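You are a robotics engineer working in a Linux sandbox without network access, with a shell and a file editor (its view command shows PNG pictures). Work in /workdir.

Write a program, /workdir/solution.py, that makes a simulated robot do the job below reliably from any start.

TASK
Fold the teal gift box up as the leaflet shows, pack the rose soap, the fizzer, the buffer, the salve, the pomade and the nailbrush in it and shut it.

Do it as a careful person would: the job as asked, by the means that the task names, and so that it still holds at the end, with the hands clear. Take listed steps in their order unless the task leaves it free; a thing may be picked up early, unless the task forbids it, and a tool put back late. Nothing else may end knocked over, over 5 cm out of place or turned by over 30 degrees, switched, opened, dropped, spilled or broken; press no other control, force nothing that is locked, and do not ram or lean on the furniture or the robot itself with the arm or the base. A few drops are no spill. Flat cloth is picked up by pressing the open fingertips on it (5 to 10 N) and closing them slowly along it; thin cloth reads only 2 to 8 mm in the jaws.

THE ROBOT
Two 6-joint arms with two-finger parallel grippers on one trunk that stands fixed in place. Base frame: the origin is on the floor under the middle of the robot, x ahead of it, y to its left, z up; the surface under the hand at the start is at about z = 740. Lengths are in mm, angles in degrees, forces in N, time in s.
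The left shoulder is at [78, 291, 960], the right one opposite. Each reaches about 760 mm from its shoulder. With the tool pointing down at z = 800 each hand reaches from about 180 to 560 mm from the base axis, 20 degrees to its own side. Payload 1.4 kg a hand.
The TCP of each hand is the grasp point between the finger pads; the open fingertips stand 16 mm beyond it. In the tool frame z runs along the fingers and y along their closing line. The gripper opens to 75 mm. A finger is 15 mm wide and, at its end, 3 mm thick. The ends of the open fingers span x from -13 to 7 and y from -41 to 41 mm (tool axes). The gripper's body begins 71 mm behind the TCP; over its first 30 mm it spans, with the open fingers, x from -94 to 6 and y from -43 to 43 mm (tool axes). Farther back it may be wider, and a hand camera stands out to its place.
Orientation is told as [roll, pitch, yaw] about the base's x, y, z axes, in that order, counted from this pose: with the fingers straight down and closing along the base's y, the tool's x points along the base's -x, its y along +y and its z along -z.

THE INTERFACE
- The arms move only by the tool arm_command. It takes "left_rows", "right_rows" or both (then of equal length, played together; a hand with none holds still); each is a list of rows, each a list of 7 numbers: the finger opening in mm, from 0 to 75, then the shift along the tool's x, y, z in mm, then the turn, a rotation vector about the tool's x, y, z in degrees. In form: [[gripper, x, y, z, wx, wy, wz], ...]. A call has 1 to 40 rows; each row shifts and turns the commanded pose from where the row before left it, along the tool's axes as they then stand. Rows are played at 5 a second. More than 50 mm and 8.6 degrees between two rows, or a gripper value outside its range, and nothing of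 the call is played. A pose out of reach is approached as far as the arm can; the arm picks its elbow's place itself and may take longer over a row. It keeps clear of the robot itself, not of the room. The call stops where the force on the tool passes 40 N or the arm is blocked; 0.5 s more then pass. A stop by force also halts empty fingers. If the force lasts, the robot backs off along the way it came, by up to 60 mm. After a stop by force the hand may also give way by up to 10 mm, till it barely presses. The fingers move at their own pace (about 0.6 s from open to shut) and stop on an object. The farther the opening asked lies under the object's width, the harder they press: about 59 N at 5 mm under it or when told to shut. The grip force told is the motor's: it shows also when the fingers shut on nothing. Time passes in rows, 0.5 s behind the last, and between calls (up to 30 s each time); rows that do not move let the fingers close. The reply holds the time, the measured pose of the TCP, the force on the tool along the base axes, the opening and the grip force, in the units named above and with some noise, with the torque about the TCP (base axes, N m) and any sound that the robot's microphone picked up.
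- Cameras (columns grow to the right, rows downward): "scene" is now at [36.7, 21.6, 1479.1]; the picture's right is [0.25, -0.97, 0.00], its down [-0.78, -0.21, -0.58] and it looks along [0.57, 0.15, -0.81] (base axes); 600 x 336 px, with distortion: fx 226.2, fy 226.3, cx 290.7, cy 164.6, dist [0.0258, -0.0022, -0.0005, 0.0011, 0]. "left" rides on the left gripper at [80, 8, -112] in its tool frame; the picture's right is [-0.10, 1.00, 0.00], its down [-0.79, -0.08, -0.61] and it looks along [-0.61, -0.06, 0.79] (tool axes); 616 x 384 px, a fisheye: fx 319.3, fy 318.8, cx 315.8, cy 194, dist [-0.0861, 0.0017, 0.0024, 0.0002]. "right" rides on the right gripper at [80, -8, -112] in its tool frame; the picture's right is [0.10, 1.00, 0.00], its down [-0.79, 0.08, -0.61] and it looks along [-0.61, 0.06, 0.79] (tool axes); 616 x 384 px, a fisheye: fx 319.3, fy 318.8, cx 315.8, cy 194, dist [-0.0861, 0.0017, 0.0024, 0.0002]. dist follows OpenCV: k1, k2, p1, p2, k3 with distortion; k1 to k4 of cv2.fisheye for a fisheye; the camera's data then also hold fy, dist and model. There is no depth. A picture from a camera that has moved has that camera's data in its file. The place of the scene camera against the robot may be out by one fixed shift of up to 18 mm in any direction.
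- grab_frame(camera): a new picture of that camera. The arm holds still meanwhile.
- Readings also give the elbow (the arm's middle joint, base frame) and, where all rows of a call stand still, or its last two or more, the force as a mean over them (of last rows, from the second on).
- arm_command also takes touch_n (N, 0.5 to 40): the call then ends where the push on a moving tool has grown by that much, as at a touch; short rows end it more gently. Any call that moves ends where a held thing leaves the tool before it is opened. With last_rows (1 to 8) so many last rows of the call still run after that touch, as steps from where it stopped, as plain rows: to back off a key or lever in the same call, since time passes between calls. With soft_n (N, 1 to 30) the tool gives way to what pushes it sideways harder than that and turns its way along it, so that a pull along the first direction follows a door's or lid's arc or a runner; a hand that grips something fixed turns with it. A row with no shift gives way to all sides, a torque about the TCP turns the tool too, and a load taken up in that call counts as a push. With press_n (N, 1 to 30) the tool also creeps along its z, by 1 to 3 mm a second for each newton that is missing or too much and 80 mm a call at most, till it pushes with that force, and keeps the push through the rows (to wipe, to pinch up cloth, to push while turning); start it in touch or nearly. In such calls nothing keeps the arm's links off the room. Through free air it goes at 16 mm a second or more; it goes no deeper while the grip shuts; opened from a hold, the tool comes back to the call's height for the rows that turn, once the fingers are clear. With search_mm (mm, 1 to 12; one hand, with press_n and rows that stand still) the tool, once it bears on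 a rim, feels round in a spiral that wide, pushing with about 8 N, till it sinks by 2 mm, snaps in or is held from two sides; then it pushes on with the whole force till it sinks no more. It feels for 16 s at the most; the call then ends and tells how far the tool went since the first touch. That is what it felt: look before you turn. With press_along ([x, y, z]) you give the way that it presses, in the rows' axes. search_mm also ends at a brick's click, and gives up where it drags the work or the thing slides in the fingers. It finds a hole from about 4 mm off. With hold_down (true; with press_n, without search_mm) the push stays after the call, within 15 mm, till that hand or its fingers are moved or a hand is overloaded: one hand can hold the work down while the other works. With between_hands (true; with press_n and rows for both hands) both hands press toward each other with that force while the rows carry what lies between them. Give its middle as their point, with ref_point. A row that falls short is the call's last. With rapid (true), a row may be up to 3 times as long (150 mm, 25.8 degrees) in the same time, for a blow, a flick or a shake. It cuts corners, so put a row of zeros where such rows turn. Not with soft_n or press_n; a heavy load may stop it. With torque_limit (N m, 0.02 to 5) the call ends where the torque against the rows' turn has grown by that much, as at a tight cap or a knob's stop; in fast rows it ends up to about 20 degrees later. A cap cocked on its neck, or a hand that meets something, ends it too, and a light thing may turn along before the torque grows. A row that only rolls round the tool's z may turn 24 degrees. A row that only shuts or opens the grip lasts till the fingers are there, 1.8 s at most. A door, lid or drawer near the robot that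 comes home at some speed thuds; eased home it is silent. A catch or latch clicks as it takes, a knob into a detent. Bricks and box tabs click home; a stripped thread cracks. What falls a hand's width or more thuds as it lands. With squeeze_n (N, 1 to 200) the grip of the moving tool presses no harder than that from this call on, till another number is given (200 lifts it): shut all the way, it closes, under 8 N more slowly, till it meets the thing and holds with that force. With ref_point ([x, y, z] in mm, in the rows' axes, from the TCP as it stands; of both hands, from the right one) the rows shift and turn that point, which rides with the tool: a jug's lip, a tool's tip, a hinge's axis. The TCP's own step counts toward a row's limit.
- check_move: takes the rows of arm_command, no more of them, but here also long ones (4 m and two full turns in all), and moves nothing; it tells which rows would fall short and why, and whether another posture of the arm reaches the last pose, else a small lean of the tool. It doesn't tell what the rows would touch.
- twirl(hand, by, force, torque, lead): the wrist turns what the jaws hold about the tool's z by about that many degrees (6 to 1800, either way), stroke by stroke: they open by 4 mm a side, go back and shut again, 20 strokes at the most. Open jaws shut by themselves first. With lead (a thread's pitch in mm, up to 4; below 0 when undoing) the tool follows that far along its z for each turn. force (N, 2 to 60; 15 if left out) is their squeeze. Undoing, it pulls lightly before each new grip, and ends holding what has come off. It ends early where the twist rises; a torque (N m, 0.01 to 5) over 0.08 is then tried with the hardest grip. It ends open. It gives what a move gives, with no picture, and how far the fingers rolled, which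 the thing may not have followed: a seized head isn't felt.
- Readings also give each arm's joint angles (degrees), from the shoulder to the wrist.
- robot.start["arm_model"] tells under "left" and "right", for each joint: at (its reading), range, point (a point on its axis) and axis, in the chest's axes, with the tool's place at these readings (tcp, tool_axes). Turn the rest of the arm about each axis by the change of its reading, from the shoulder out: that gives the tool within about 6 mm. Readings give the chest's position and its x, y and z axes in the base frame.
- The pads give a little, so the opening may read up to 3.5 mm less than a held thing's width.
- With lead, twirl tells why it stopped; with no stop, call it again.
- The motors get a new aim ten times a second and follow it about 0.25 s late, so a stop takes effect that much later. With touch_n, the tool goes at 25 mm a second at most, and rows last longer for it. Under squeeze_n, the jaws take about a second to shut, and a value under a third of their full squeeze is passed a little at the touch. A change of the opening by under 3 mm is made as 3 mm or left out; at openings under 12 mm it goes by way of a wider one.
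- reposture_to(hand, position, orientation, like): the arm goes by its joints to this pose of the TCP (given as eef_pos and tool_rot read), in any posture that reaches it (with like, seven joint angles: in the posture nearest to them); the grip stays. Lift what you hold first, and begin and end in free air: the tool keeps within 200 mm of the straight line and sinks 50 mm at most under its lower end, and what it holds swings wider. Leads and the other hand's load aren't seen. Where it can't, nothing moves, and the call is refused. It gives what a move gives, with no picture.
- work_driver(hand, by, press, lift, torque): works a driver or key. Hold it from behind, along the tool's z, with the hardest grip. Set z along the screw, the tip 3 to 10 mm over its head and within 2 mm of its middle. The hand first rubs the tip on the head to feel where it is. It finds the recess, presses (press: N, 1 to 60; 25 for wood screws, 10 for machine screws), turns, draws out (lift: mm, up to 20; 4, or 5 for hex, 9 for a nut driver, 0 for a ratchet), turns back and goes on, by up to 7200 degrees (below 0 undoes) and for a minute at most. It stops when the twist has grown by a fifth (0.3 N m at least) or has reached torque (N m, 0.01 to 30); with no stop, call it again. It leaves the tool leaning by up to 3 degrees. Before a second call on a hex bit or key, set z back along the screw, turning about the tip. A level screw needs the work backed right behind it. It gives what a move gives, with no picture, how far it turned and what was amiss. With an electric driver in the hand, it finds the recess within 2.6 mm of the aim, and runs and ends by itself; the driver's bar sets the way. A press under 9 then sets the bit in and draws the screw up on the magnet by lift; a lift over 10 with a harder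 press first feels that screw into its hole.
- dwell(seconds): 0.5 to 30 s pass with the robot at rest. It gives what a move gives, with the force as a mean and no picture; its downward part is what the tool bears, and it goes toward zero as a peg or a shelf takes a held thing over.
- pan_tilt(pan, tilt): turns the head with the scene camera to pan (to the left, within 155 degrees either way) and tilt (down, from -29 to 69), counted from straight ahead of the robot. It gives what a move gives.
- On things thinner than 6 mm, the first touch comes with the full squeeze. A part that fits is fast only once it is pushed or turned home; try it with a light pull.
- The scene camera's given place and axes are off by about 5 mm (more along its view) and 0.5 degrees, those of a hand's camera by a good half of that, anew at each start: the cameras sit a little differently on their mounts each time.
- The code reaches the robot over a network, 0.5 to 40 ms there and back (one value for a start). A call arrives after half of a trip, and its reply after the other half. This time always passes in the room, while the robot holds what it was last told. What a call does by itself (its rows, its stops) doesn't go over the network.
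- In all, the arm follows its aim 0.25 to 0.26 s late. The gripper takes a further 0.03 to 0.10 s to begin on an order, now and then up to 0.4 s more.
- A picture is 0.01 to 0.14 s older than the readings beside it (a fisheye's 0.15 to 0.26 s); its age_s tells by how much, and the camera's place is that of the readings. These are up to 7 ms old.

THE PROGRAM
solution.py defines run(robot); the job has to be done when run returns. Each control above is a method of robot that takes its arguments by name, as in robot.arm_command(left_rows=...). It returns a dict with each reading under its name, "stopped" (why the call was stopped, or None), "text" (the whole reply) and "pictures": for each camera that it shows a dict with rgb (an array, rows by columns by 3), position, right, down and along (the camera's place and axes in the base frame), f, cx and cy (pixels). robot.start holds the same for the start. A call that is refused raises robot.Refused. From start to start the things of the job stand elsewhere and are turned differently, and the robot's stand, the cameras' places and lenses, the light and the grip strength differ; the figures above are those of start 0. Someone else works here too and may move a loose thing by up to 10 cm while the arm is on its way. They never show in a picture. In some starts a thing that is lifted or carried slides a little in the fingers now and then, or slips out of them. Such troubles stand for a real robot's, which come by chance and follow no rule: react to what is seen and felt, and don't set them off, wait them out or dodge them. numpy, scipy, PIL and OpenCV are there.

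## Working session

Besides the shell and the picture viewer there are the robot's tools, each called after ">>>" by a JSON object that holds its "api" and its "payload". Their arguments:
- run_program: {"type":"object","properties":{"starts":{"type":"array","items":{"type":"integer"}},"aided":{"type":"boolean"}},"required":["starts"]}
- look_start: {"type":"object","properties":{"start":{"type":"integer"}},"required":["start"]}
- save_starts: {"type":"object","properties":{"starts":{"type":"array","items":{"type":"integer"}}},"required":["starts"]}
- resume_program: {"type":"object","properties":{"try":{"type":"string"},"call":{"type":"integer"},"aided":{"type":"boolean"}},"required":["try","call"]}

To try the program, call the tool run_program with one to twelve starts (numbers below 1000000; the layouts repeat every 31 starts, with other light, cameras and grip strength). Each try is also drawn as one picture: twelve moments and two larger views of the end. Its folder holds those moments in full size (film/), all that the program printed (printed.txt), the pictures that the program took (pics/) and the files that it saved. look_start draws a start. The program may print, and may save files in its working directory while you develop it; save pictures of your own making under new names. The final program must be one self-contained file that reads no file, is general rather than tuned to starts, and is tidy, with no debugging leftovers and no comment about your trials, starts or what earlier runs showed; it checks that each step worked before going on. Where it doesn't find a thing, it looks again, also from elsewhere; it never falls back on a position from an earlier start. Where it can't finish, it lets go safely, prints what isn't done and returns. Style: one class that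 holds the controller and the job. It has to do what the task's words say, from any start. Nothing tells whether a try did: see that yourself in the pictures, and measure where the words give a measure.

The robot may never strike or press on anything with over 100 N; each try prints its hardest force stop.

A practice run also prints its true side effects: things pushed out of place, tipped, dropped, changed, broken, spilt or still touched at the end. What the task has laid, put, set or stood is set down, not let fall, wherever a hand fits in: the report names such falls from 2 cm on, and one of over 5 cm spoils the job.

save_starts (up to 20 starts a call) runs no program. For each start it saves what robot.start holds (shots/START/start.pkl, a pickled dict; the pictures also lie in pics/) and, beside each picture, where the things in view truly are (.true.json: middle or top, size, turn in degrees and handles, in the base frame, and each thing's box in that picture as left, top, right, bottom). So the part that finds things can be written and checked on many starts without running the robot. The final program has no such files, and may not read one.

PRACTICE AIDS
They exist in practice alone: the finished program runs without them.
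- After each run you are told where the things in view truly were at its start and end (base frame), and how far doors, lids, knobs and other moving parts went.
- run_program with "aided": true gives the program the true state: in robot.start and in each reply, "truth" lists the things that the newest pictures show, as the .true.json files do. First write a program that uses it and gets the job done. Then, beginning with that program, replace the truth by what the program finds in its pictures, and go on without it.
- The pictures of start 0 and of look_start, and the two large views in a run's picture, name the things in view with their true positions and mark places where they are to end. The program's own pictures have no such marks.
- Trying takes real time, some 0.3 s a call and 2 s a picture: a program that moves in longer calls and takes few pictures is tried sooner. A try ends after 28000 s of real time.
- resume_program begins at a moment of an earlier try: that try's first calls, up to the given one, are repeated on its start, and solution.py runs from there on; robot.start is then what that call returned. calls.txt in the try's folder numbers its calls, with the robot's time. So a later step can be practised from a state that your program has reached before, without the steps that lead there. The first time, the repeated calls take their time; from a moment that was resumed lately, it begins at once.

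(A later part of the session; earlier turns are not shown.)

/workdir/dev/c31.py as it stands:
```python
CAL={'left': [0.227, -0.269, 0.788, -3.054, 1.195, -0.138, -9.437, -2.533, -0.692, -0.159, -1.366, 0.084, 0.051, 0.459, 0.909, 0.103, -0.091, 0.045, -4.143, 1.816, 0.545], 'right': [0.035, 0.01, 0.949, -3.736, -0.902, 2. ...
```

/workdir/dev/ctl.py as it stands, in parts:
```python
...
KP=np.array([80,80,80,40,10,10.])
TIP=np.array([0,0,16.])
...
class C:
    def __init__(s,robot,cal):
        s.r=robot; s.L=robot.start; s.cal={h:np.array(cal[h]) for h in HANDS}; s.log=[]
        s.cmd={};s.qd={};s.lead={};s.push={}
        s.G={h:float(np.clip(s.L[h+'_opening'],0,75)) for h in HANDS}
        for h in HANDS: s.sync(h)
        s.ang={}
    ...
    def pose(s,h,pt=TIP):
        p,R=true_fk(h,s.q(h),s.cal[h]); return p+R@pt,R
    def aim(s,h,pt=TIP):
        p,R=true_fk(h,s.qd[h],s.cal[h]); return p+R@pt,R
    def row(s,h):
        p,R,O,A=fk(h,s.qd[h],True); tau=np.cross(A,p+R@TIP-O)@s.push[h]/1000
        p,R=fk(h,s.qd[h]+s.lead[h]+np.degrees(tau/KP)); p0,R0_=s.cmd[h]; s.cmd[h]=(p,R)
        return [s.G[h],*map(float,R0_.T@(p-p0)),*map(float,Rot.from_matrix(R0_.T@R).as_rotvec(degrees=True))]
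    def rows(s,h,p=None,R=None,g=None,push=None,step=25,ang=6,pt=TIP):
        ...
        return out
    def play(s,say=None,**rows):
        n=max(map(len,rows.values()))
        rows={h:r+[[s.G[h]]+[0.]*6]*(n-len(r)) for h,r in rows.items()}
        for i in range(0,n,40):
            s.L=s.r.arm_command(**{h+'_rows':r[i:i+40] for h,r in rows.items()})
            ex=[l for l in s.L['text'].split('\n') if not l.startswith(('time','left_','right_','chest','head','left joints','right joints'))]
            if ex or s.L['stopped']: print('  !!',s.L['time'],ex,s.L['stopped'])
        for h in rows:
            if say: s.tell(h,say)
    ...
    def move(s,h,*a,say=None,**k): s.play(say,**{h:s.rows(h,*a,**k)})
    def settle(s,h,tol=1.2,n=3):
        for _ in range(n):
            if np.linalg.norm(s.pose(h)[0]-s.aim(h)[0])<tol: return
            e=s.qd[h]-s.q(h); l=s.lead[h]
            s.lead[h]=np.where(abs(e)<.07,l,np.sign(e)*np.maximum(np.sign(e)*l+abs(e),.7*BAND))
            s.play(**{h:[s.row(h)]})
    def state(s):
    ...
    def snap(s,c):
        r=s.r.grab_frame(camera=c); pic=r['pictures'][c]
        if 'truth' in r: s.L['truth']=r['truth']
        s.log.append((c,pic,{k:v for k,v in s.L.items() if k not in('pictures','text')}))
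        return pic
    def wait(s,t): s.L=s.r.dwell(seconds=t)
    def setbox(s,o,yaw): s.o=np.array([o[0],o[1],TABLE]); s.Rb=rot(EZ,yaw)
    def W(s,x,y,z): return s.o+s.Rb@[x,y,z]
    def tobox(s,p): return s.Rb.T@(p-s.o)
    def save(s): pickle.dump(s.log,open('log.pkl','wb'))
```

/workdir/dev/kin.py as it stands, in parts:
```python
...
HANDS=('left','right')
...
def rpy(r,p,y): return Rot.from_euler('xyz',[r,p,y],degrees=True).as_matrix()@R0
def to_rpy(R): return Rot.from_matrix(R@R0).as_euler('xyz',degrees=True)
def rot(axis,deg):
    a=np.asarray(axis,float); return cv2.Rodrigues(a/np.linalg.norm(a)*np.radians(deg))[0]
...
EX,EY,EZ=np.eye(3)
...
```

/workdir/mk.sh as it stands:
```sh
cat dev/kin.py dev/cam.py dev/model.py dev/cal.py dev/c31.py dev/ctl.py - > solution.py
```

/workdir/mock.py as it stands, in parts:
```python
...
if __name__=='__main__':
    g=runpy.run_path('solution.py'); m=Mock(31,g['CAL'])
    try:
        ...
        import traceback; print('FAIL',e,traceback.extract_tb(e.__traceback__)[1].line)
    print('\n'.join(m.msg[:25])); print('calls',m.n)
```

View /workdir/v/a.png

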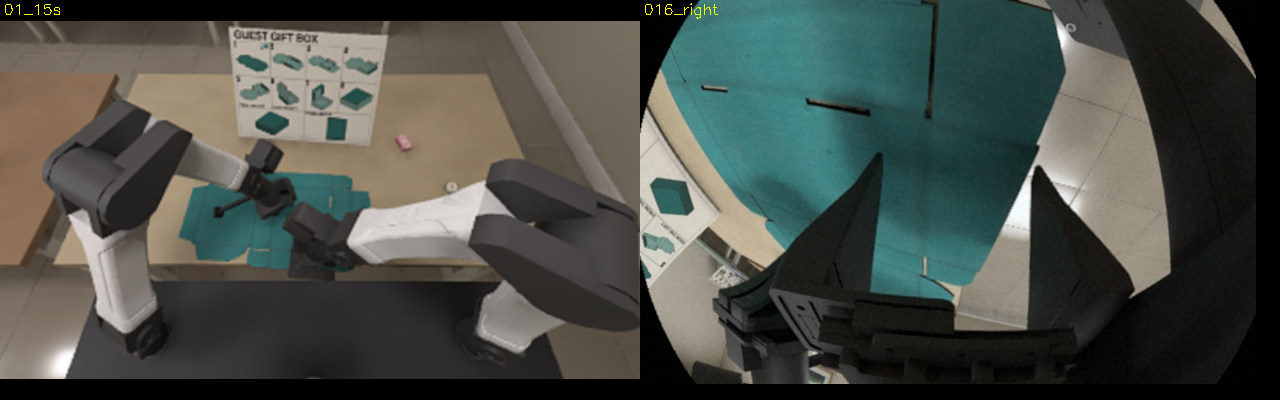

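```bash
cd /workdir && sh mk.sh <<'E'
def run(robot):
    c=C(robot,CAL); c.setbox((359.3,26.8),-3.0); Rb=c.Rb
    c.move('left',c.W(-50,10,60),Rb@rpy(0,-35,-90),g=0)
    c.move('left',c.W(-50,10,8),step=8); c.settle('left'); c.move('left',c.W(-50,10,3),step=2); c.move('left',push=(0,0,-22)); c.tell('left','pressed')
    h='right'; Y=-40; G=75
    R=Rb@rot(EY,-14)@rpy(0,-30,90)
    sg=-np.sign((Rb.T@R)[0,1]); pt=np.array([-5,sg*G/2,-2.])
    def tell(w): print(' ',w,c.tobox(c.pose(h,pt)[0]).round(),(Rb.T@c.L[h+'_force']).round(),c.state())
    def arc(a,r,t): a=np.radians(a); return c.W(-(96.5+r*np.cos(a)+t*np.sin(a)),Y,1.5+r*np.sin(a)-t*np.cos(a))
    c.move(h,c.W(-151,Y,50),R,g=G,pt=pt)
    c.move(h,c.W(-151,Y,0),step=8,pt=pt); c.settle(h); c.wait(.5); c.snap(h); tell('below')
    cur=0
    for top in (40,90,130):
        for a in range(cur,top+1,10):
            u=np.array([np.cos(np.radians(a)),0,-np.sin(np.radians(a))]); v=np.array([np.sin(np.radians(a)),0,np.cos(np.radians(a))])
            c.move(h,arc(a,49,1.5),step=4,pt=pt,push=Rb@(u*np.interp(a,[20,70],[11,0])+v*min(a,30)/10)); tell('arc%d'%a)
        cur=max(top-80,0)
        c.play(right=sum([c.rows(h,arc(a,49,1.5)-5*Rb[:,0],step=6,pt=pt,push=(0,0,0)) for a in range(top,cur-1,-10)],[])); tell('back')
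        c.wait(5); tell('w5'); c.snap(h)
    for i in range(3): c.wait(20); tell('wait')
    c.snap(h); c.save()
E
python3 mock.py
```

```text
calls 55
```

>>> {"api": "run_program", "payload": {"starts": [31], "aided": true}}

```text
start 31: the program crashed; ended at 17 s after 8 calls; force stops 1, the hardest at 71 N; side effects: gift is still touched; picture: runs/013_start31/film.png
truly, at the start (base frame, mm): teal gift box middle [359.0, 27.0, 741.0], turned -3.0 degrees; rose soap middle [613.0, -288.0, 750.0], turned -164.0 degrees; teal gift box inside top [359.0, 28.0, 743.0], turned -3.0 degrees; fizzer middle [375.0, -283.0, 750.0], turned 110.0 degrees; buffer middle [538.0, 491.0, 750.0], turned -153.0 degrees; salve middle [450.0, -396.0, 749.0], turned -7.0 degrees; pomade middle [365.0, 473.0, 749.0], turned -169.0 degrees; nailbrush middle [549.0, 362.0, 750.0], turned -120.0 degrees; teal gift box lid flap middle [375.0, 330.0, 741.0], turned to 0.0 degrees (shut 90.0, open 0.0); teal gift box left lid wing middle [260.0, 243.0, 741.0], turned to 0.0 degrees (shut 90.0, open 0.0); teal gift box lid middle [370.0, 234.0, 741.0], turned to 0.0 degrees (shut 90.0, open 0.0); teal gift box inner wall middle [351.0, -135.0, 741.0], turned to -0.0 degrees (shut 90.0, open 0.0); teal gift box wall top middle [352.0, -107.0, 741.0], turned to -0.0 degrees (shut 90.0, open 0.0); teal gift box left back ear middle [244.0, 139.0, 741.0], turned to 0.0 degrees (shut 90.0, open 0.0); teal gift box right lid wing middle [481.0, 231.0, 741.0], turned to 0.0 degrees (shut 90.0, open 0.0); teal gift box front wall middle [354.0, -79.0, 741.0], turned to -0.0 degrees (shut 90.0, open 0.0)
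truly, at the end (base frame, mm): teal gift box middle [362.0, 28.0, 741.0], turned -3.0 degrees; rose soap middle [613.0, -288.0, 750.0], turned -164.0 degrees; teal gift box inside top [362.0, 30.0, 743.0], turned -3.0 degrees; fizzer middle [375.0, -283.0, 750.0], turned 110.0 degrees; buffer middle [538.0, 491.0, 750.0], turned -153.0 degrees; salve middle [450.0, -396.0, 749.0], turned -7.0 degrees; pomade middle [365.0, 473.0, 749.0], turned -169.0 degrees; nailbrush middle [549.0, 362.0, 750.0], turned -120.0 degrees; teal gift box left side middle [241.0, 35.0, 742.0], turned to 0.2 degrees (shut 90.0, open 0.0); teal gift box left front ear middle [236.0, -73.0, 742.0], turned to 0.1 degrees (shut 90.0, open 0.0); teal gift box back wall middle [368.0, 134.0, 742.0], turned to 0.1 degrees (shut 90.0, open 0.0); teal gift box left back ear middle [247.0, 140.0, 742.0], turned to 0.1 degrees (shut 90.0, open 0.0); teal gift box front wall middle [356.0, -78.0, 742.0], turned to 0.1 degrees (shut 90.0, open 0.0); teal gift box wall top middle [355.0, -106.0, 742.0], turned to -0.0 degrees (shut 90.0, open 0.0); teal gift box inner wall middle [354.0, -133.0, 742.0], turned to -0.0 degrees (shut 90.0, open 0.0); teal gift box right side middle [483.0, 22.0, 742.0], turned to 0.0 degrees (shut 90.0, open 0.0)
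truly, parts that move: teal gift box lid flap turns from 90 (shut) to 0 (open) degrees: 0 at the start, 0 to 0 on the way, 0 at the end; teal gift box left lid wing turns from 90 (shut) to 0 (open) degrees: 0 at the start, 0 to 0 on the way, 0 at the end; teal gift box lid turns from 90 (shut) to 0 (open) degrees: 0 at the start, 0 to 0 on the way, 0 at the end; teal gift box inner wall turns from 90 (shut) to 0 (open) degrees: -0 at the start, -0 to -0 on the way, -0 at the end; teal gift box wall top turns from 90 (shut) to 0 (open) degrees: -0 at the start, -0 to -0 on the way, -0 at the end; teal gift box left back ear turns from 90 (shut) to 0 (open) degrees: 0 at the start, 0 to 0.1 on the way, 0.1 at the end; teal gift box right lid wing turns from 90 (shut) to 0 (open) degrees: 0 at the start, 0 to 0 on the way, 0 at the end; teal gift box front wall turns from 90 (shut) to 0 (open) degrees: -0 at the start, -0 to 0.1 on the way, 0.1 at the end
10 pressed l tip [-49.5  13.8   1.6] err [ 0.7  3.7 -1.4] F [-5.3  4.2 28.4] box=359,26,741 y-3 t0
  !! 16.9 ['stops so far: 1, the hardest at 71 N', 'stopped in row 7 (right hand): the force on the tool passed its limit at 71 N (the readings are from after the stop) (hand on the other arm); the commanded pose is now the measured one'] stopped in row 7 (right hand): the force on the tool passed its limit at 71 N (the readings are from after the stop) (hand on the other arm); the commanded pose is now the measured one
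Traceback (most recent call last):
  File "solution.py", line 211, in run
    c.move(h,c.W(-151,Y,0),step=8,pt=pt); c.settle(h); c.wait(.5); c.snap(h); tell('below')
                                          ~~~~~~~~^^^
  File "solution.py", line 181, in settle
    s.play(**{h:[s.row(h)]})
    ~~~~~~^^^^^^^^^^^^^^^^^^
  File "solution.py", line 167, in play
    s.L=s.r.arm_command(**{h+'_rows':r[i:i+40] for h,r in rows.items()})
        ~~~~~~~~~~~~~~~^^^^^^^^^^^^^^^^^^^^^^^^^^^^^^^^^^^^^^^^^^^^^^^^^
Refused: row 1 steps farther than a row can; nothing moved
```

View /workdir/runs/013_start31/film.png

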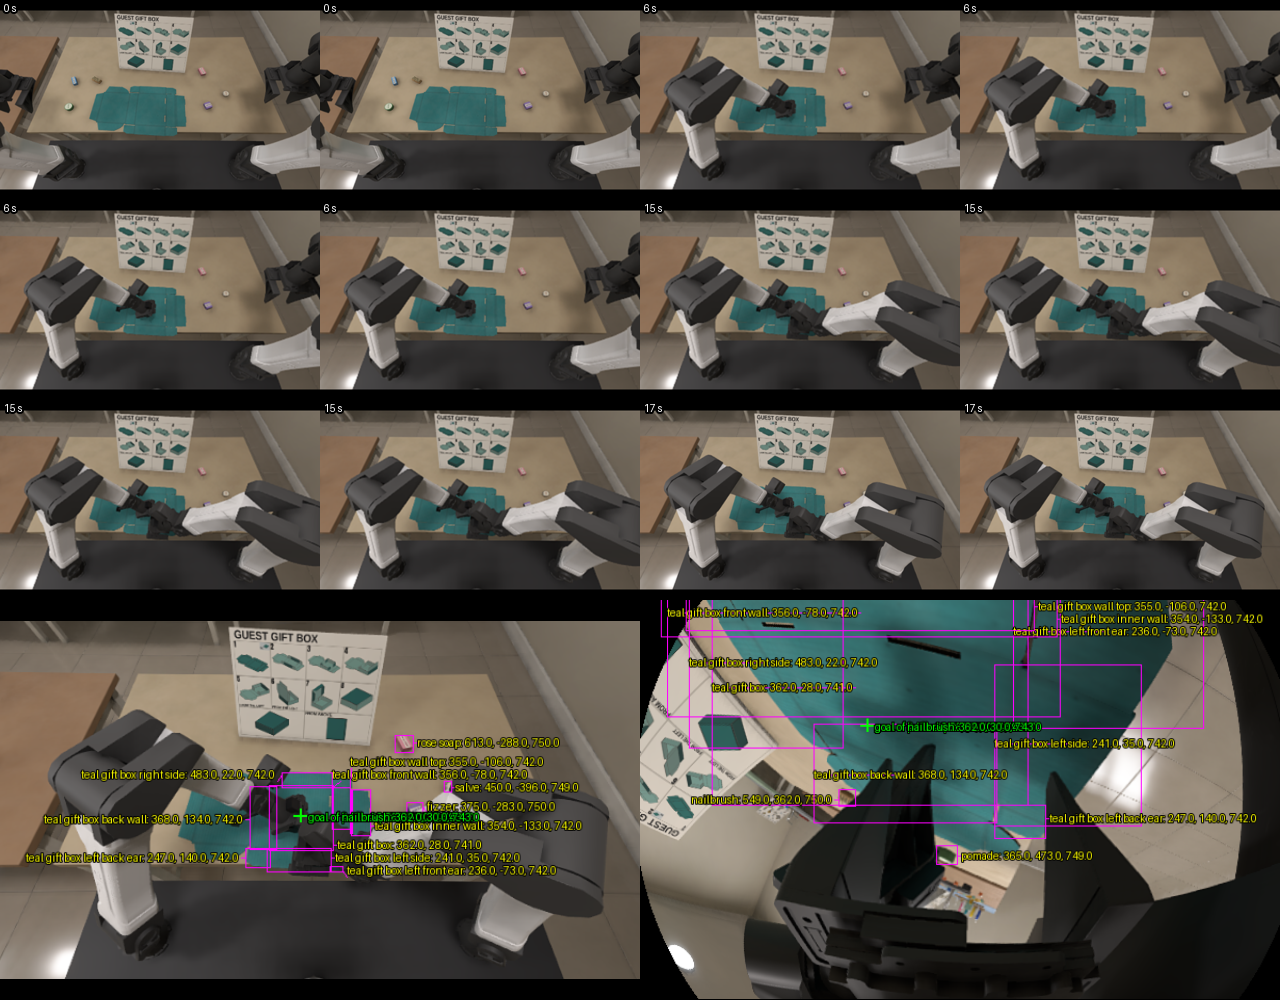

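```bash
cd /workdir && sed -i "s/m=Mock(31,g\['CAL'\])/g['KP'][:]=1e9; m=Mock(31,g['CAL'])/" mock.py && python3 mock.py; python3 -c "import mujoco" ; python3 -c "import numba"; python3 -c "import matplotlib; print('mpl')"; which gcc g++ cc
```

```text
call 8 {'hands': 8} c.move(h,c.W(-151,Y,50),R,g=G,pt=pt)
call 9 {'hands': 8} c.move(h,c.W(-151,Y,0),step=8,pt=pt); c.settle(h); c.wait(.5); c.snap(
call 10 {'hands': 3} c.move(h,c.W(-151,Y,0),step=8,pt=pt); c.settle(h); c.wait(.5); c.snap(
call 11 {'hands': 9} c.move(h,c.W(-151,Y,0),step=8,pt=pt); c.settle(h); c.wait(.5); c.snap(
call 12 {'hands': 3} c.move(h,c.W(-151,Y,0),step=8,pt=pt); c.settle(h); c.wait(.5); c.snap(
call 15 {'hands': -1} c.move(h,arc(a,49,1.5),step=4,pt=pt,push=Rb@(u*np.interp(a,[20,70],[11
call 16 {'hands': -3} c.move(h,arc(a,49,1.5),step=4,pt=pt,push=Rb@(u*np.interp(a,[20,70],[11
call 17 {'hands': -2} c.move(h,arc(a,49,1.5),step=4,pt=pt,push=Rb@(u*np.interp(a,[20,70],[11
call 18 {'hands': -1} c.move(h,arc(a,49,1.5),step=4,pt=pt,push=Rb@(u*np.interp(a,[20,70],[11
call 19 {'hands': 3} c.move(h,arc(a,49,1.5),step=4,pt=pt,push=Rb@(u*np.interp(a,[20,70],[11
call 20 {'hands': 4} c.play(right=sum([c.rows(h,arc(a,49,1.5)-5*Rb[:,0],step=6,pt=pt,push=(
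call 23 {'hands': 0} c.move(h,arc(a,49,1.5),step=4,pt=pt,push=Rb@(u*np.interp(a,[20,70],[11
call 24 {'hands': -3} c.move(h,arc(a,49,1.5),step=4,pt=pt,push=Rb@(u*np.interp(a,[20,70],[11
call 25 {'hands': -2} c.move(h,arc(a,49,1.5),step=4,pt=pt,push=Rb@(u*np.interp(a,[20,70],[11
call 26 {'hands': -1} c.move(h,arc(a,49,1.5),step=4,pt=pt,push=Rb@(u*np.interp(a,[20,70],[11
call 27 {'hands': 3} c.move(h,arc(a,49,1.5),step=4,pt=pt,push=Rb@(u*np.interp(a,[20,70],[11
call 28 {'hands': 7} c.move(h,arc(a,49,1.5),step=4,pt=pt,push=Rb@(u*np.interp(a,[20,70],[11
call 29 {'hands': 7} c.move(h,arc(a,49,1.5),step=4,pt=pt,push=Rb@(u*np.interp(a,[20,70],[11
call 30 {'hands': 8} c.move(h,arc(a,49,1.5),step=4,pt=pt,push=Rb@(u*np.interp(a,[20,70],[11
call 31 {'hands': 9} c.move(h,arc(a,49,1.5),step=4,pt=pt,push=Rb@(u*np.interp(a,[20,70],[11
call 32 {'hands': 7} c.move(h,arc(a,49,1.5),step=4,pt=pt,push=Rb@(u*np.interp(a,[20,70],[11
call 33 {'hands': 3} c.play(right=sum([c.rows(h,arc(a,49,1.5)-5*Rb[:,0],step=6,pt=pt,push=(
call 36 {'hands': -3} c.move(h,arc(a,49,1.5),step=4,pt=pt,push=Rb@(u*np.interp(a,[20,70],[11
call 37 {'hands': -2} c.move(h,arc(a,49,1.5),step=4,pt=pt,push=Rb@(u*np.interp(a,[20,70],[11
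call 38 {'hands': -1} c.move(h,arc(a,49,1.5),step=4,pt=pt,push=Rb@(u*np.interp(a,[20,70],[11
calls 55Traceback (most recent call last):
  File "<string>", line 1, in <module>
    import numba
ModuleNotFoundError: No module named 'numba'
Traceback (most recent call last):
  File "<string>", line 1, in <module>
    import matplotlib; print('mpl')
    ^^^^^^^^^^^^^^^^^
ModuleNotFoundError: No module named 'matplotlib'
which: no gcc in (/usr/local/sbin:/usr/local/bin:/usr/sbin:/usr/bin:/sbin:/bin)
which: no g++ in (/usr/local/sbin:/usr/local/bin:/usr/sbin:/usr/bin:/sbin:/bin)
which: no cc in (/usr/local/sbin:/usr/local/bin:/usr/sbin:/usr/bin:/sbin:/bin)
```

```bash
cd /workdir && python3 -c "import mujoco; print(mujoco.__version__)"; python3 - <<'E'
import re
s=open('dev/ctl.py').read()
s=s.replace("""            if ex or s.L['stopped']: print('  !!',s.L['time'],ex,s.L['stopped'])
""","""            if ex or s.L['stopped']: print('  !!',s.L['time'],ex); raise RuntimeError('stopped')
""")
open('dev/ctl.py','w').write(s)
s=open('mock.py').read()
s=s.replace("print('\\n'.join(m.msg[:25]))","print('\\n'.join(m.msg[:8]))")
open('mock.py','w').write(s)
s=open('solution.py').read()
s=s[s.index('def run'):]
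s=s.replace("c.W(-50,10,","c.W(0,10,").replace("rpy(0,-35,-90)","rpy(0,-40,-90)").replace("Y=-40","Y=-55")
open('/tmp/r.py','w').write(s)
E
sh mk.sh </tmp/r.py; python3 mock.py
```

```text
3.10.0

calls 55
```

>>> {"api": "run_program", "payload": {"starts": [31], "aided": true}}

```text
start 31: the program ran to its end; ended at 142 s after 55 calls; force stops 0; side effects: gift is still touched; picture: runs/014_start31/film.png
truly, at the start (base frame, mm): teal gift box middle [359.0, 27.0, 741.0], turned -3.0 degrees; rose soap middle [613.0, -288.0, 750.0], turned -164.0 degrees; teal gift box inside top [359.0, 28.0, 743.0], turned -3.0 degrees; fizzer middle [375.0, -283.0, 750.0], turned 110.0 degrees; buffer middle [538.0, 491.0, 750.0], turned -153.0 degrees; salve middle [450.0, -396.0, 749.0], turned -7.0 degrees; pomade middle [365.0, 473.0, 749.0], turned -169.0 degrees; nailbrush middle [549.0, 362.0, 750.0], turned -120.0 degrees; teal gift box lid flap middle [375.0, 330.0, 741.0], turned to 0.0 degrees (shut 90.0, open 0.0); teal gift box left lid wing middle [260.0, 243.0, 741.0], turned to 0.0 degrees (shut 90.0, open 0.0); teal gift box lid middle [370.0, 234.0, 741.0], turned to 0.0 degrees (shut 90.0, open 0.0); teal gift box inner wall middle [351.0, -135.0, 741.0], turned to -0.0 degrees (shut 90.0, open 0.0); teal gift box wall top middle [352.0, -107.0, 741.0], turned to -0.0 degrees (shut 90.0, open 0.0); teal gift box left back ear middle [244.0, 139.0, 741.0], turned to 0.0 degrees (shut 90.0, open 0.0); teal gift box right lid wing middle [481.0, 231.0, 741.0], turned to 0.0 degrees (shut 90.0, open 0.0); teal gift box front wall middle [354.0, -79.0, 741.0], turned to -0.0 degrees (shut 90.0, open 0.0)
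truly, at the end (base frame, mm): teal gift box middle [377.0, 23.0, 741.0], turned 0.0 degrees; rose soap middle [613.0, -288.0, 750.0], turned -164.0 degrees; teal gift box inside top [377.0, 25.0, 743.0], turned 0.0 degrees; fizzer middle [375.0, -283.0, 750.0], turned 110.0 degrees; buffer middle [538.0, 491.0, 750.0], turned -153.0 degrees; salve middle [450.0, -396.0, 749.0], turned -7.0 degrees; pomade middle [365.0, 473.0, 749.0], turned -169.0 degrees; nailbrush middle [549.0, 362.0, 750.0], turned -120.0 degrees; teal gift box left side middle [256.0, 23.0, 742.0], turned to 0.6 degrees (shut 90.0, open 0.0); teal gift box left front ear middle [256.0, -85.0, 742.0], turned to 0.0 degrees (shut 90.0, open 0.0); teal gift box back wall middle [377.0, 129.0, 741.0], turned to 0.0 degrees (shut 90.0, open 0.0); teal gift box right side middle [498.0, 23.0, 742.0], turned to 0.0 degrees (shut 90.0, open 0.0); teal gift box front wall middle [377.0, -83.0, 742.0], turned to 0.0 degrees (shut 90.0, open 0.0); teal gift box left back ear middle [256.0, 129.0, 742.0], turned to 0.1 degrees (shut 90.0, open 0.0); teal gift box wall top middle [377.0, -111.0, 742.0], turned to -0.0 degrees (shut 90.0, open 0.0); teal gift box right back ear middle [498.0, 129.0, 742.0], turned to 0.1 degrees (shut 90.0, open 0.0)
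truly, parts that move: teal gift box lid flap turns from 90 (shut) to 0 (open) degrees: 0 at the start, 0 to 0 on the way, 0 at the end; teal gift box left lid wing turns from 90 (shut) to 0 (open) degrees: 0 at the start, 0 to 0 on the way, 0 at the end; teal gift box lid turns from 90 (shut) to 0 (open) degrees: 0 at the start, 0 to 0 on the way, 0 at the end; teal gift box inner wall turns from 90 (shut) to 0 (open) degrees: -0 at the start, -0 to -0 on the way, -0 at the end; teal gift box wall top turns from 90 (shut) to 0 (open) degrees: -0 at the start, -0 to -0 on the way, -0 at the end; teal gift box left back ear turns from 90 (shut) to 0 (open) degrees: 0 at the start, 0 to 0.1 on the way, 0.1 at the end; teal gift box right lid wing turns from 90 (shut) to 0 (open) degrees: 0 at the start, 0 to 0 on the way, 0 at the end; teal gift box front wall turns from 90 (shut) to 0 (open) degrees: -0 at the start, -0 to -0 on the way, 0 at the end
12 pressed l tip [-1.1 12.1  2.7] err [-1.   2.1 -0.2] F [-2.8  4.1 28.5] box=360,26,741 y-3 t0
  below [-149.  -55.    3.] [-11. -11.  25.] 
  arc0 [-132.  -55.    0.] [-13.  -4.  12.] box=370,26,741 y-2 t0
  arc10 [-130.  -59.    9.] [-6.  3. -5.] box=372,26,741 y-1 t0 left side=5
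  arc20 [-129.  -62.   16.] [-6.  2. -5.] box=373,25,741 y-1 t0 left side=8
  arc30 [-129.  -65.   23.] [-3. -0. -5.] box=373,25,741 y0 t0 left side=12
  arc40 [-128.  -68.   27.] [-3. -1. -6.] box=375,24,741 y0 t0 left side=10
  back [-151.  -57.    5.] [-3. -2. 10.] left side=0
  w5 [-151.  -57.    5.] [-1. -3.  9.] 
  arc0 [-130.  -58.    5.] [-10.  -1.   1.] box=376,24,741 y0 t0
  arc10 [-130.  -60.    9.] [-4.  5. -8.] 
  arc20 [-129.  -65.   15.] [-4.  4. -8.] 
  arc30 [-129.  -68.   21.] [-4.  2. -6.] 
  arc40 [-128.  -68.   28.] [-4.  0. -4.] left side=8
  arc50 [-110.  -58.   43.] [-1. -0. -3.] left side=0
  arc60 [-106.  -56.   49.] [-1.  1. -2.] 
  arc70 [-100.  -53.   55.] [-2.  1. -1.] 
  arc80 [-93. -55.  56.] [-1. -1.  2.] 
  arc90 [-85. -55.  55.] [-4. -3. -0.] 
  back [-151.  -59.    9.] [ 1. -1.  2.] 
  w5 [-151.  -59.    9.] [ 2. -1.  2.] 
  arc10 [-130.  -61.   11.] [-9. -1. -2.] 
  arc20 [-129.  -64.   15.] [-6.  3. -6.] 
  arc30 [-128.  -67.   22.] [-5.  0. -5.] 
  arc40 [-115.  -64.   35.] [-1.  0. -2.] 
  arc50 [-107.  -59.   43.] [-2. -0. -2.] 
  arc60 [-105.  -56.   48.] [-3. -1. -2.] box=376,23,741 y0 t0
  arc70 [-100.  -54.   55.] [-1. -0. -2.] 
  arc80 [-91. -55.  58.] [-4. -2.  1.] 
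  arc90 [-84. -56.  55.] [-3. -1.  0.] 
  arc100 [-77. -58.  53.] [-3. -1.  1.] 
  arc110 [-69. -59.  50.] [-5. -2.  1.] 
  arc120 [-66. -61.  44.] [-3. -3.  0.] 
  arc130 [-59. -61.  40.] [-3. -0.  2.] 
  back [-135.  -58.   38.] [ 0. -0.  2.] 
  w5 [-135.  -58.   38.] [ 0. -0.  1.] 
  wait [-135.  -58.   38.] [ 2. -1.  2.] 
  wait [-135.  -58.   38.] [ 1. -1.  2.] box=377,23,741 y0 t0
  wait [-135.  -58.   38.] [ 1. -0.  2.]
```

```bash
cd /workdir && python3 - <<'E'
s=open('dev/ctl.py').read()
s=s.replace("s.cmd={};s.qd={}","s.at={h:TIP for h in HANDS};s.cmd={};s.qd={}").replace("p+R@TIP-O","p+R@s.at[h]-O")
s=s.replace("def play(s,say=None,**rows):","def play(s,say=None,opt={},**rows):").replace("for h,r in rows.items()})\n            ex","for h,r in rows.items()},**opt)\n            ex")
open('dev/ctl.py','w').write(s)
E
cat > /tmp/r.py <<'E'
def run(robot):
    c=C(robot,CAL); c.setbox((359.3,26.8),-3.0); Rb=c.Rb
    c.move('left',c.W(60,200,60),Rb@rpy(0,-45,-80),g=75)
    h='right'; Y=-40; G=58
    R=Rb@rot(EY,4)@rpy(0,0,-88)
    sg=np.sign((Rb.T@R)[0,1]); pt=np.array([0,-sg*G/2,16.])
    def tell(w): print(' ',w,c.tobox(c.pose(h,pt)[0]).round(1),round(to_rpy(Rb.T@c.pose(h)[1])[0],1),(Rb.T@c.L[h+'_force']).round(),c.L[h+'_opening'],c.L[h+'_finger_force'],c.state())
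    c.move(h,c.W(94,Y,50),R,g=G,pt=pt)
    c.move(h,c.W(94,Y,10),step=8,pt=pt); c.settle(h); c.wait(.5); c.snap(h); tell('above')
    c.at[h]=pt
    c.move(h,c.W(94,Y,3),step=3,pt=pt); c.move(h,push=(0,0,-24)); tell('pressed'); c.snap('left'); c.snap(h)
    c.play(right=c.rows(h,g=0)+c.rows(h)+c.rows(h),opt=dict(squeeze_n=12)); tell('squeezed'); c.snap(h)
    pt=np.array([0,-sg*24.5,16.]); c.at[h]=pt
    for a in (0,4,8,14,20,30,40,50,60):
        c.move(h,c.W(96.5,Y,3),Rb@rot(EY,4-a)@rpy(0,0,-88),push=Rb@rot(EY,-a*.3)@[-6,0,-24],pt=pt,ang=3); tell('roll%d'%a)
    c.snap('left'); c.snap(h)
    c.move(h,g=75);tell('open'); c.move(h,push=(0,0,0)); c.move(h,c.W(100,Y,70),pt=pt); tell('off')
    for i in range(2): c.wait(15); tell('wait')
    c.snap(h); c.save()
E
sh mk.sh </tmp/r.py; python3 mock.py
```

```text
FAIL unreachable right [453.6 -18.2 743. ] [  4.   -0.1 -91. ] t=0.5 [ 29.5  60.6  64.1  56.7  91.2 118.1] c.move(h,c.W(96.5,Y,3),Rb@rot(EY,4-a)@rpy(0,0,-88),push=Rb@rot(EY,-a*.3)@[-6,0,-24],pt=pt,ang=3); tell('roll%d'%a)
call 2 {'right q': array([ 28.,  65.,  45.,  76.,  88., 117.])} c.move(h,c.W(94,Y,50),R,g=G,pt=pt)
call 3 {'right q': array([ 29.,  68.,  50.,  69.,  88., 117.])} c.move(h,c.W(94,Y,10),step=8,pt=pt); c.settle(h); c.wait(.5); c.snap(h
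call 4 {'right q': array([ 28.,  67.,  49.,  70.,  88., 116.])} c.move(h,c.W(94,Y,10),step=8,pt=pt); c.settle(h); c.wait(.5); c.snap(h
call 5 {'right q': array([ 28.,  68.,  50.,  69.,  88., 117.])} c.move(h,c.W(94,Y,10),step=8,pt=pt); c.settle(h); c.wait(.5); c.snap(h
call 6 {'right q': array([ 28.,  67.,  49.,  70.,  88., 116.])} c.move(h,c.W(94,Y,10),step=8,pt=pt); c.settle(h); c.wait(.5); c.snap(h
call 9 {'right q': array([ 28.,  69.,  50.,  68.,  88., 116.])} c.move(h,c.W(94,Y,3),step=3,pt=pt); c.move(h,push=(0,0,-24)); tell('pr
call 10 {'right q': array([ 28.,  69.,  50.,  68.,  88., 116.])} c.move(h,c.W(94,Y,3),step=3,pt=pt); c.move(h,push=(0,0,-24)); tell('pr
call 13 {'right q': array([ 28.,  69.,  50.,  68.,  88., 116.])} c.play(right=c.rows(h,g=0)+c.rows(h)+c.rows(h),opt=dict(squeeze_n=12))
calls 16
```

```bash
cd /workdir && python3 - <<'E'
s=open('/tmp/r.py').read()
s=s.replace("""    c.move('left',c.W(60,200,60),Rb@rpy(0,-45,-80),g=75)
""","""    h='right'
    c.move('left',(300,300,950))
    c.move(h,c.W(0,50,50),rpy(0,0,20),g=75); c.move(h,c.W(0,50,8),step=8); c.settle(h); c.move(h,c.W(0,50,3),step=3); c.move(h,push=(0,0,-8),say='on')
    for i in (1,2,3,4):
        c.move(h,c.W(10*i,50-50*i,3),rpy(0,0,20+3*i),step=8,say='drag')
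    c.move(h,c.aim(h)[0]+[0,0,60],push=(0,0,0),say='up'); c.snap(h)
    b=[t for t in c.L.get('truth',[]) if t['name']=='teal gift box']
    c.setbox(b[0]['centre'],b[0]['yaw']) if b else c.setbox((400,-175),9)
    Rb=c.Rb
    c.move('left',c.W(40,200,60),Rb@rpy(0,-45,-70),g=75)
""")
open('/tmp/r.py','w').write(s)
E
sh mk.sh </tmp/r.py; python3 mock.py
```

```text
FAIL unreachable right [361.9  76.7 790. ] [ 0.  0. 20.] t=1.0 None c.move(h,c.W(0,50,50),rpy(0,0,20),g=75); c.move(h,c.W(0,50,8),step=8); c.settle(h); c.move(h,c.W(0,50,3),step=3); c.move(h,push=(0,0,-8),say='on')

calls 1
```

```bash
cd /workdir && sed -i 's/rpy(0,0,20),g=75/rpy(0,-20,40),g=75/; s/rpy(0,0,20+3\*i)/rpy(0,-20,40+3*i)/' /tmp/r.py; sh mk.sh </tmp/r.py; python3 mock.py
```

```text
calls 45
```

>>> {"api": "run_program", "payload": {"starts": [31], "aided": true}}

```text
start 31: the program ran to its end; ended at 92 s after 45 calls; force stops 0; side effects: none; picture: runs/015_start31/film.png
truly, at the start (base frame, mm): teal gift box middle [359.0, 27.0, 741.0], turned -3.0 degrees; rose soap middle [613.0, -288.0, 750.0], turned -164.0 degrees; teal gift box inside top [359.0, 28.0, 743.0], turned -3.0 degrees; fizzer middle [375.0, -283.0, 750.0], turned 110.0 degrees; buffer middle [538.0, 491.0, 750.0], turned -153.0 degrees; salve middle [450.0, -396.0, 749.0], turned -7.0 degrees; pomade middle [365.0, 473.0, 749.0], turned -169.0 degrees; nailbrush middle [549.0, 362.0, 750.0], turned -120.0 degrees; teal gift box lid flap middle [375.0, 330.0, 741.0], turned to 0.0 degrees (shut 90.0, open 0.0); teal gift box left lid wing middle [260.0, 243.0, 741.0], turned to 0.0 degrees (shut 90.0, open 0.0); teal gift box lid middle [370.0, 234.0, 741.0], turned to 0.0 degrees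 (shut 90.0, open 0.0); teal gift box inner wall middle [351.0, -135.0, 741.0], turned to -0.0 degrees (shut 90.0, open 0.0); teal gift box wall top middle [352.0, -107.0, 741.0], turned to -0.0 degrees (shut 90.0, open 0.0); teal gift box left back ear middle [244.0, 139.0, 741.0], turned to 0.0 degrees (shut 90.0, open 0.0); teal gift box right lid wing middle [481.0, 231.0, 741.0], turned to 0.0 degrees (shut 90.0, open 0.0); teal gift box front wall middle [354.0, -79.0, 741.0], turned to -0.0 degrees (shut 90.0, open 0.0)
truly, at the end (base frame, mm): teal gift box middle [401.0, -110.0, 742.0], turned -4.0 degrees; rose soap middle [613.0, -288.0, 750.0], turned -164.0 degrees; teal gift box inside top [401.0, -108.0, 743.0], turned -4.0 degrees; fizzer middle [373.0, -314.0, 750.0], turned 84.0 degrees; buffer middle [538.0, 491.0, 750.0], turned -153.0 degrees; salve middle [450.0, -396.0, 749.0], turned -7.0 degrees; pomade middle [365.0, 473.0, 749.0], turned -169.0 degrees; nailbrush middle [549.0, 362.0, 750.0], turned -120.0 degrees; teal gift box lid middle [414.0, 97.0, 741.0], turned to 0.0 degrees (shut 90.0, open 0.0); teal gift box right side middle [519.0, -117.0, 753.0], turned to 28.4 degrees (shut 90.0, open 0.0); teal gift box right lid wing middle [525.0, 93.0, 742.0], turned to 0.1 degrees (shut 90.0, open 0.0); teal gift box right front ear middle [512.0, -224.0, 753.0], turned to 0.0 degrees (shut 90.0, open 0.0); teal gift box lid flap middle [421.0, 194.0, 741.0], turned to 0.0 degrees (shut 90.0, open 0.0); teal gift box back wall middle [408.0, -3.0, 742.0], turned to -0.0 degrees (shut 90.0, open 0.0); teal gift box right back ear middle [525.0, -12.0, 753.0], turned to 0.0 degrees (shut 90.0, open 0.0); teal gift box front wall middle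 [394.0, -216.0, 742.0], turned to 0.0 degrees (shut 90.0, open 0.0)
truly, parts that move: teal gift box lid flap turns from 90 (shut) to 0 (open) degrees: 0 at the start, 0 to 0 on the way, 0 at the end; teal gift box left lid wing turns from 90 (shut) to 0 (open) degrees: 0 at the start, 0 to 0 on the way, 0 at the end; teal gift box lid turns from 90 (shut) to 0 (open) degrees: 0 at the start, 0 to 0 on the way, 0 at the end; teal gift box inner wall turns from 90 (shut) to 0 (open) degrees: -0 at the start, -0 to -0 on the way, 0 at the end; teal gift box wall top turns from 90 (shut) to 0 (open) degrees: -0 at the start, -0 to -0 on the way, 0 at the end; teal gift box left back ear turns from 90 (shut) to 0 (open) degrees: 0 at the start, 0 to 0 on the way, 0 at the end; teal gift box right lid wing turns from 90 (shut) to 0 (open) degrees: 0 at the start, 0 to 0.1 on the way, 0.1 at the end; teal gift box front wall turns from 90 (shut) to 0 (open) degrees: -0 at the start, -0 to -0 on the way, 0 at the end
13 on r tip [ 0.1 50.3  4.2] err [0.1 0.4 1.2] F [-2.8 -3.5 10.8] box=359,27,741 y-3 t0
15 drag r tip [10.9 24.9  6.4] err [ 1.  24.9  3.4] F [0.4 5.3 2.5] box=368,10,741 y-3 t0
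17 drag r tip [ 24.3 -28.6   5.9] err [ 4.4 21.4  2.9] F [2.  4.9 3.3] box=379,-33,741 y-3 t0
19 drag r tip [ 36.5 -80.7   6.2] err [ 6.5 19.3  3.2] F [2.7 6.4 3. ] box=389,-75,742 y-3 t0
21 drag r tip [  45.9 -130.2    6. ] err [ 5.9 19.8  3. ] F [0.4 3.9 4.9] box=397,-109,741 y-3 t0
22 up r tip [  40.9 -149.1   62.8] err [ 0.9  0.9 -0.2] F [-1.4  0.6 -3.4] box=396,-111,741 y-3 t0
  above [ 96.1 -40.1   7.8] -3.6 [ 2.  1. -2.] 58.0 0.1 
  pressed [ 94.1 -42.2   2. ] -4.1 [-0.  0. 24.] 57.5 0.0 
  squeezed [ 95.3 -42.4   1.1] -3.9 [ 1.  0. 24.] 45.0 7.7 box=399,-111,742 y-3 t0
  roll0 [ 96.  -40.    0.8] -3.7 [ 3. -0. 23.] 44.7 22.9 right side=1
  roll4 [ 95.4 -40.2   0.5] -0.1 [ 4. -1. 24.] 45.0 12.5 right side=4
  roll8 [ 94.7 -40.2   0.3] 3.9 [ 4. -2. 24.] 45.0 12.3 right side=8
  roll14 [ 94.  -40.2  -0. ] 9.7 [ 3. -2. 24.] 45.0 12.3 right side=14
  roll20 [ 93.1 -40.4  -0.7] 16.1 [-2. -3. 27.] 44.7 12.0 right side=20
  roll30 [ 92.4 -40.5  -2.5] 26.4 [-3. -4. 28.] 44.7 12.4 right side=31
  roll40 [ 93.1 -40.1  -0.7] 37.9 [-7. -3. 26.] 44.7 12.2 right side=42
  roll50 [ 97.7 -38.5  -0.7] 49.9 [-4. -4. 20.] 44.7 11.3 box=404,-110,742 y-3 t0 right side=54
  roll60 [ 96.7 -38.8  -1.1] 59.8 [ 2.  0. 13.] 44.7 10.3 box=404,-110,741 y-3 t0 right side=64
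  open [102.6 -38.3  10.3] 61.9 [-0. -1. 16.] 73.3 0.0 box=404,-110,742 y-3 t0 right side=28
  off [100.2 -40.9  69.2] 55.9 [-0.  0. -3.] 74.6 0.2 box=401,-110,742 y-4 t0
  wait [ 99.7 -41.1  68.6] 55.7 [ 0.  0. -2.] 74.6 0.1 
  wait [ 99.7 -41.1  68.6] 55.7 [-1.  1. -3.] 74.6 0.0
```

```bash
cd /workdir
tail -3 runs/015_start31/calls.txt; cat > /tmp/r.py <<'E'
def run(robot):
    c=C(robot,CAL); c.setbox((401,-110),-3.7); Rb=c.Rb
    h='right'; Y=0; G=58
    RR=lambda t:Rb@rot(EY,-t)@rpy(0,0,-90)
    sg=np.sign((Rb.T@RR(0))[0,1]); pt=np.array([0,-sg*G/2,16.])
    def tell(w): print(' ',w,c.tobox(c.pose(h,pt)[0]).round(1),round(to_rpy(Rb.T@c.pose(h)[1])[0],1),(Rb.T@c.L[h+'_force']).round(),c.L[h+'_moment'][1],c.L[h+'_opening'],c.state())
    c.move(h,c.W(93,Y,60),RR(0),g=G,pt=pt)
    c.move(h,c.W(93,Y,10),step=8,pt=pt); c.settle(h); c.wait(.5); c.snap(h); tell('above')
    c.at[h]=pt
    c.move(h,c.W(93,Y,3),step=3,pt=pt); c.move(h,push=(0,0,-14)); tell('pressed')
    c.play(right=c.rows(h,g=0)+c.rows(h)+c.rows(h),opt=dict(squeeze_n=8)); tell('squeezed')
    pt=np.array([0,-sg*23,16.]); c.at[h]=pt
    for a in (0,20,40,55):
        c.move(h,c.W(96.5,Y,3+3*np.sin(np.radians(a))),RR(a),pt=pt,ang=4); tell('roll%d'%a)
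    c.move(h,push=(0,0,-2));c.move(h,g=58);tell('open'); c.move(h,c.W(85,Y,20),pt=pt,push=(0,0,0)); tell('off')
    for th in (0,20,35,50):
        G=50; pt=np.array([0,-sg*G/2,16.]); c.at[h]=pt
        c.move(h,c.W(88,Y,12),RR(0),g=G,pt=pt); c.settle(h); tell('ready')
        c.move(h,c.W(90,Y,3),step=3,pt=pt); c.move(h,push=(0,0,-8)); tell('pressed')
        pt=np.array([0,0,16.]); c.at[h]=pt
        c.play(right=c.rows(h,c.W(96.5,Y,3),g=0,step=5)+c.rows(h)+c.rows(h),opt=dict(squeeze_n=15)); tell('squeezed')
        c.move(h,c.W(96.5,Y,3+3*np.sin(np.radians(th))),RR(th),ang=4); tell('roll%d'%th)
        c.move(h,R=RR(th-30),ang=4,push=(0,0,0)); tell('back');c.move(h,g=40);tell('open')
    for i in range(2): c.wait(15); tell('wait')
    c.snap(h); c.save()
E
sh mk.sh </tmp/r.py; python3 mock.py
```

```text
43 76.4 s dwell
44 92.0 s dwell
45 92.0 s grab_frame
FAIL unreachable right [ 497.3 -116.2  743. ] [-30.    0.  -93.7] t=0.5 [ 15.7  79.6  28.2  89.7  85.4 106.2] c.move(h,R=RR(th-30),ang=4,push=(0,0,0)); tell('back');c.move(h,g=40);tell('open')

calls 25
```

```bash
cd /workdir && python3 - <<'E'
s=open('/tmp/r.py').read()
s=s.replace("c.move(h,R=RR(th-30),ang=4,push=(0,0,0)); tell('back');c.move(h,g=40);tell('open')","pt=np.array([0,-sg*25,16.]); c.move(h,c.W(92,Y,7),g=50,pt=pt,push=(0,0,0));tell('open')")
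open('/tmp/r.py','w').write(s)
E
sh mk.sh </tmp/r.py; python3 mock.py
```

```text
call 52 {'right table': 24} c.move(h,c.W(96.5,Y,3+3*np.sin(np.radians(th))),RR(th),ang=4); tell('r
calls 56
```

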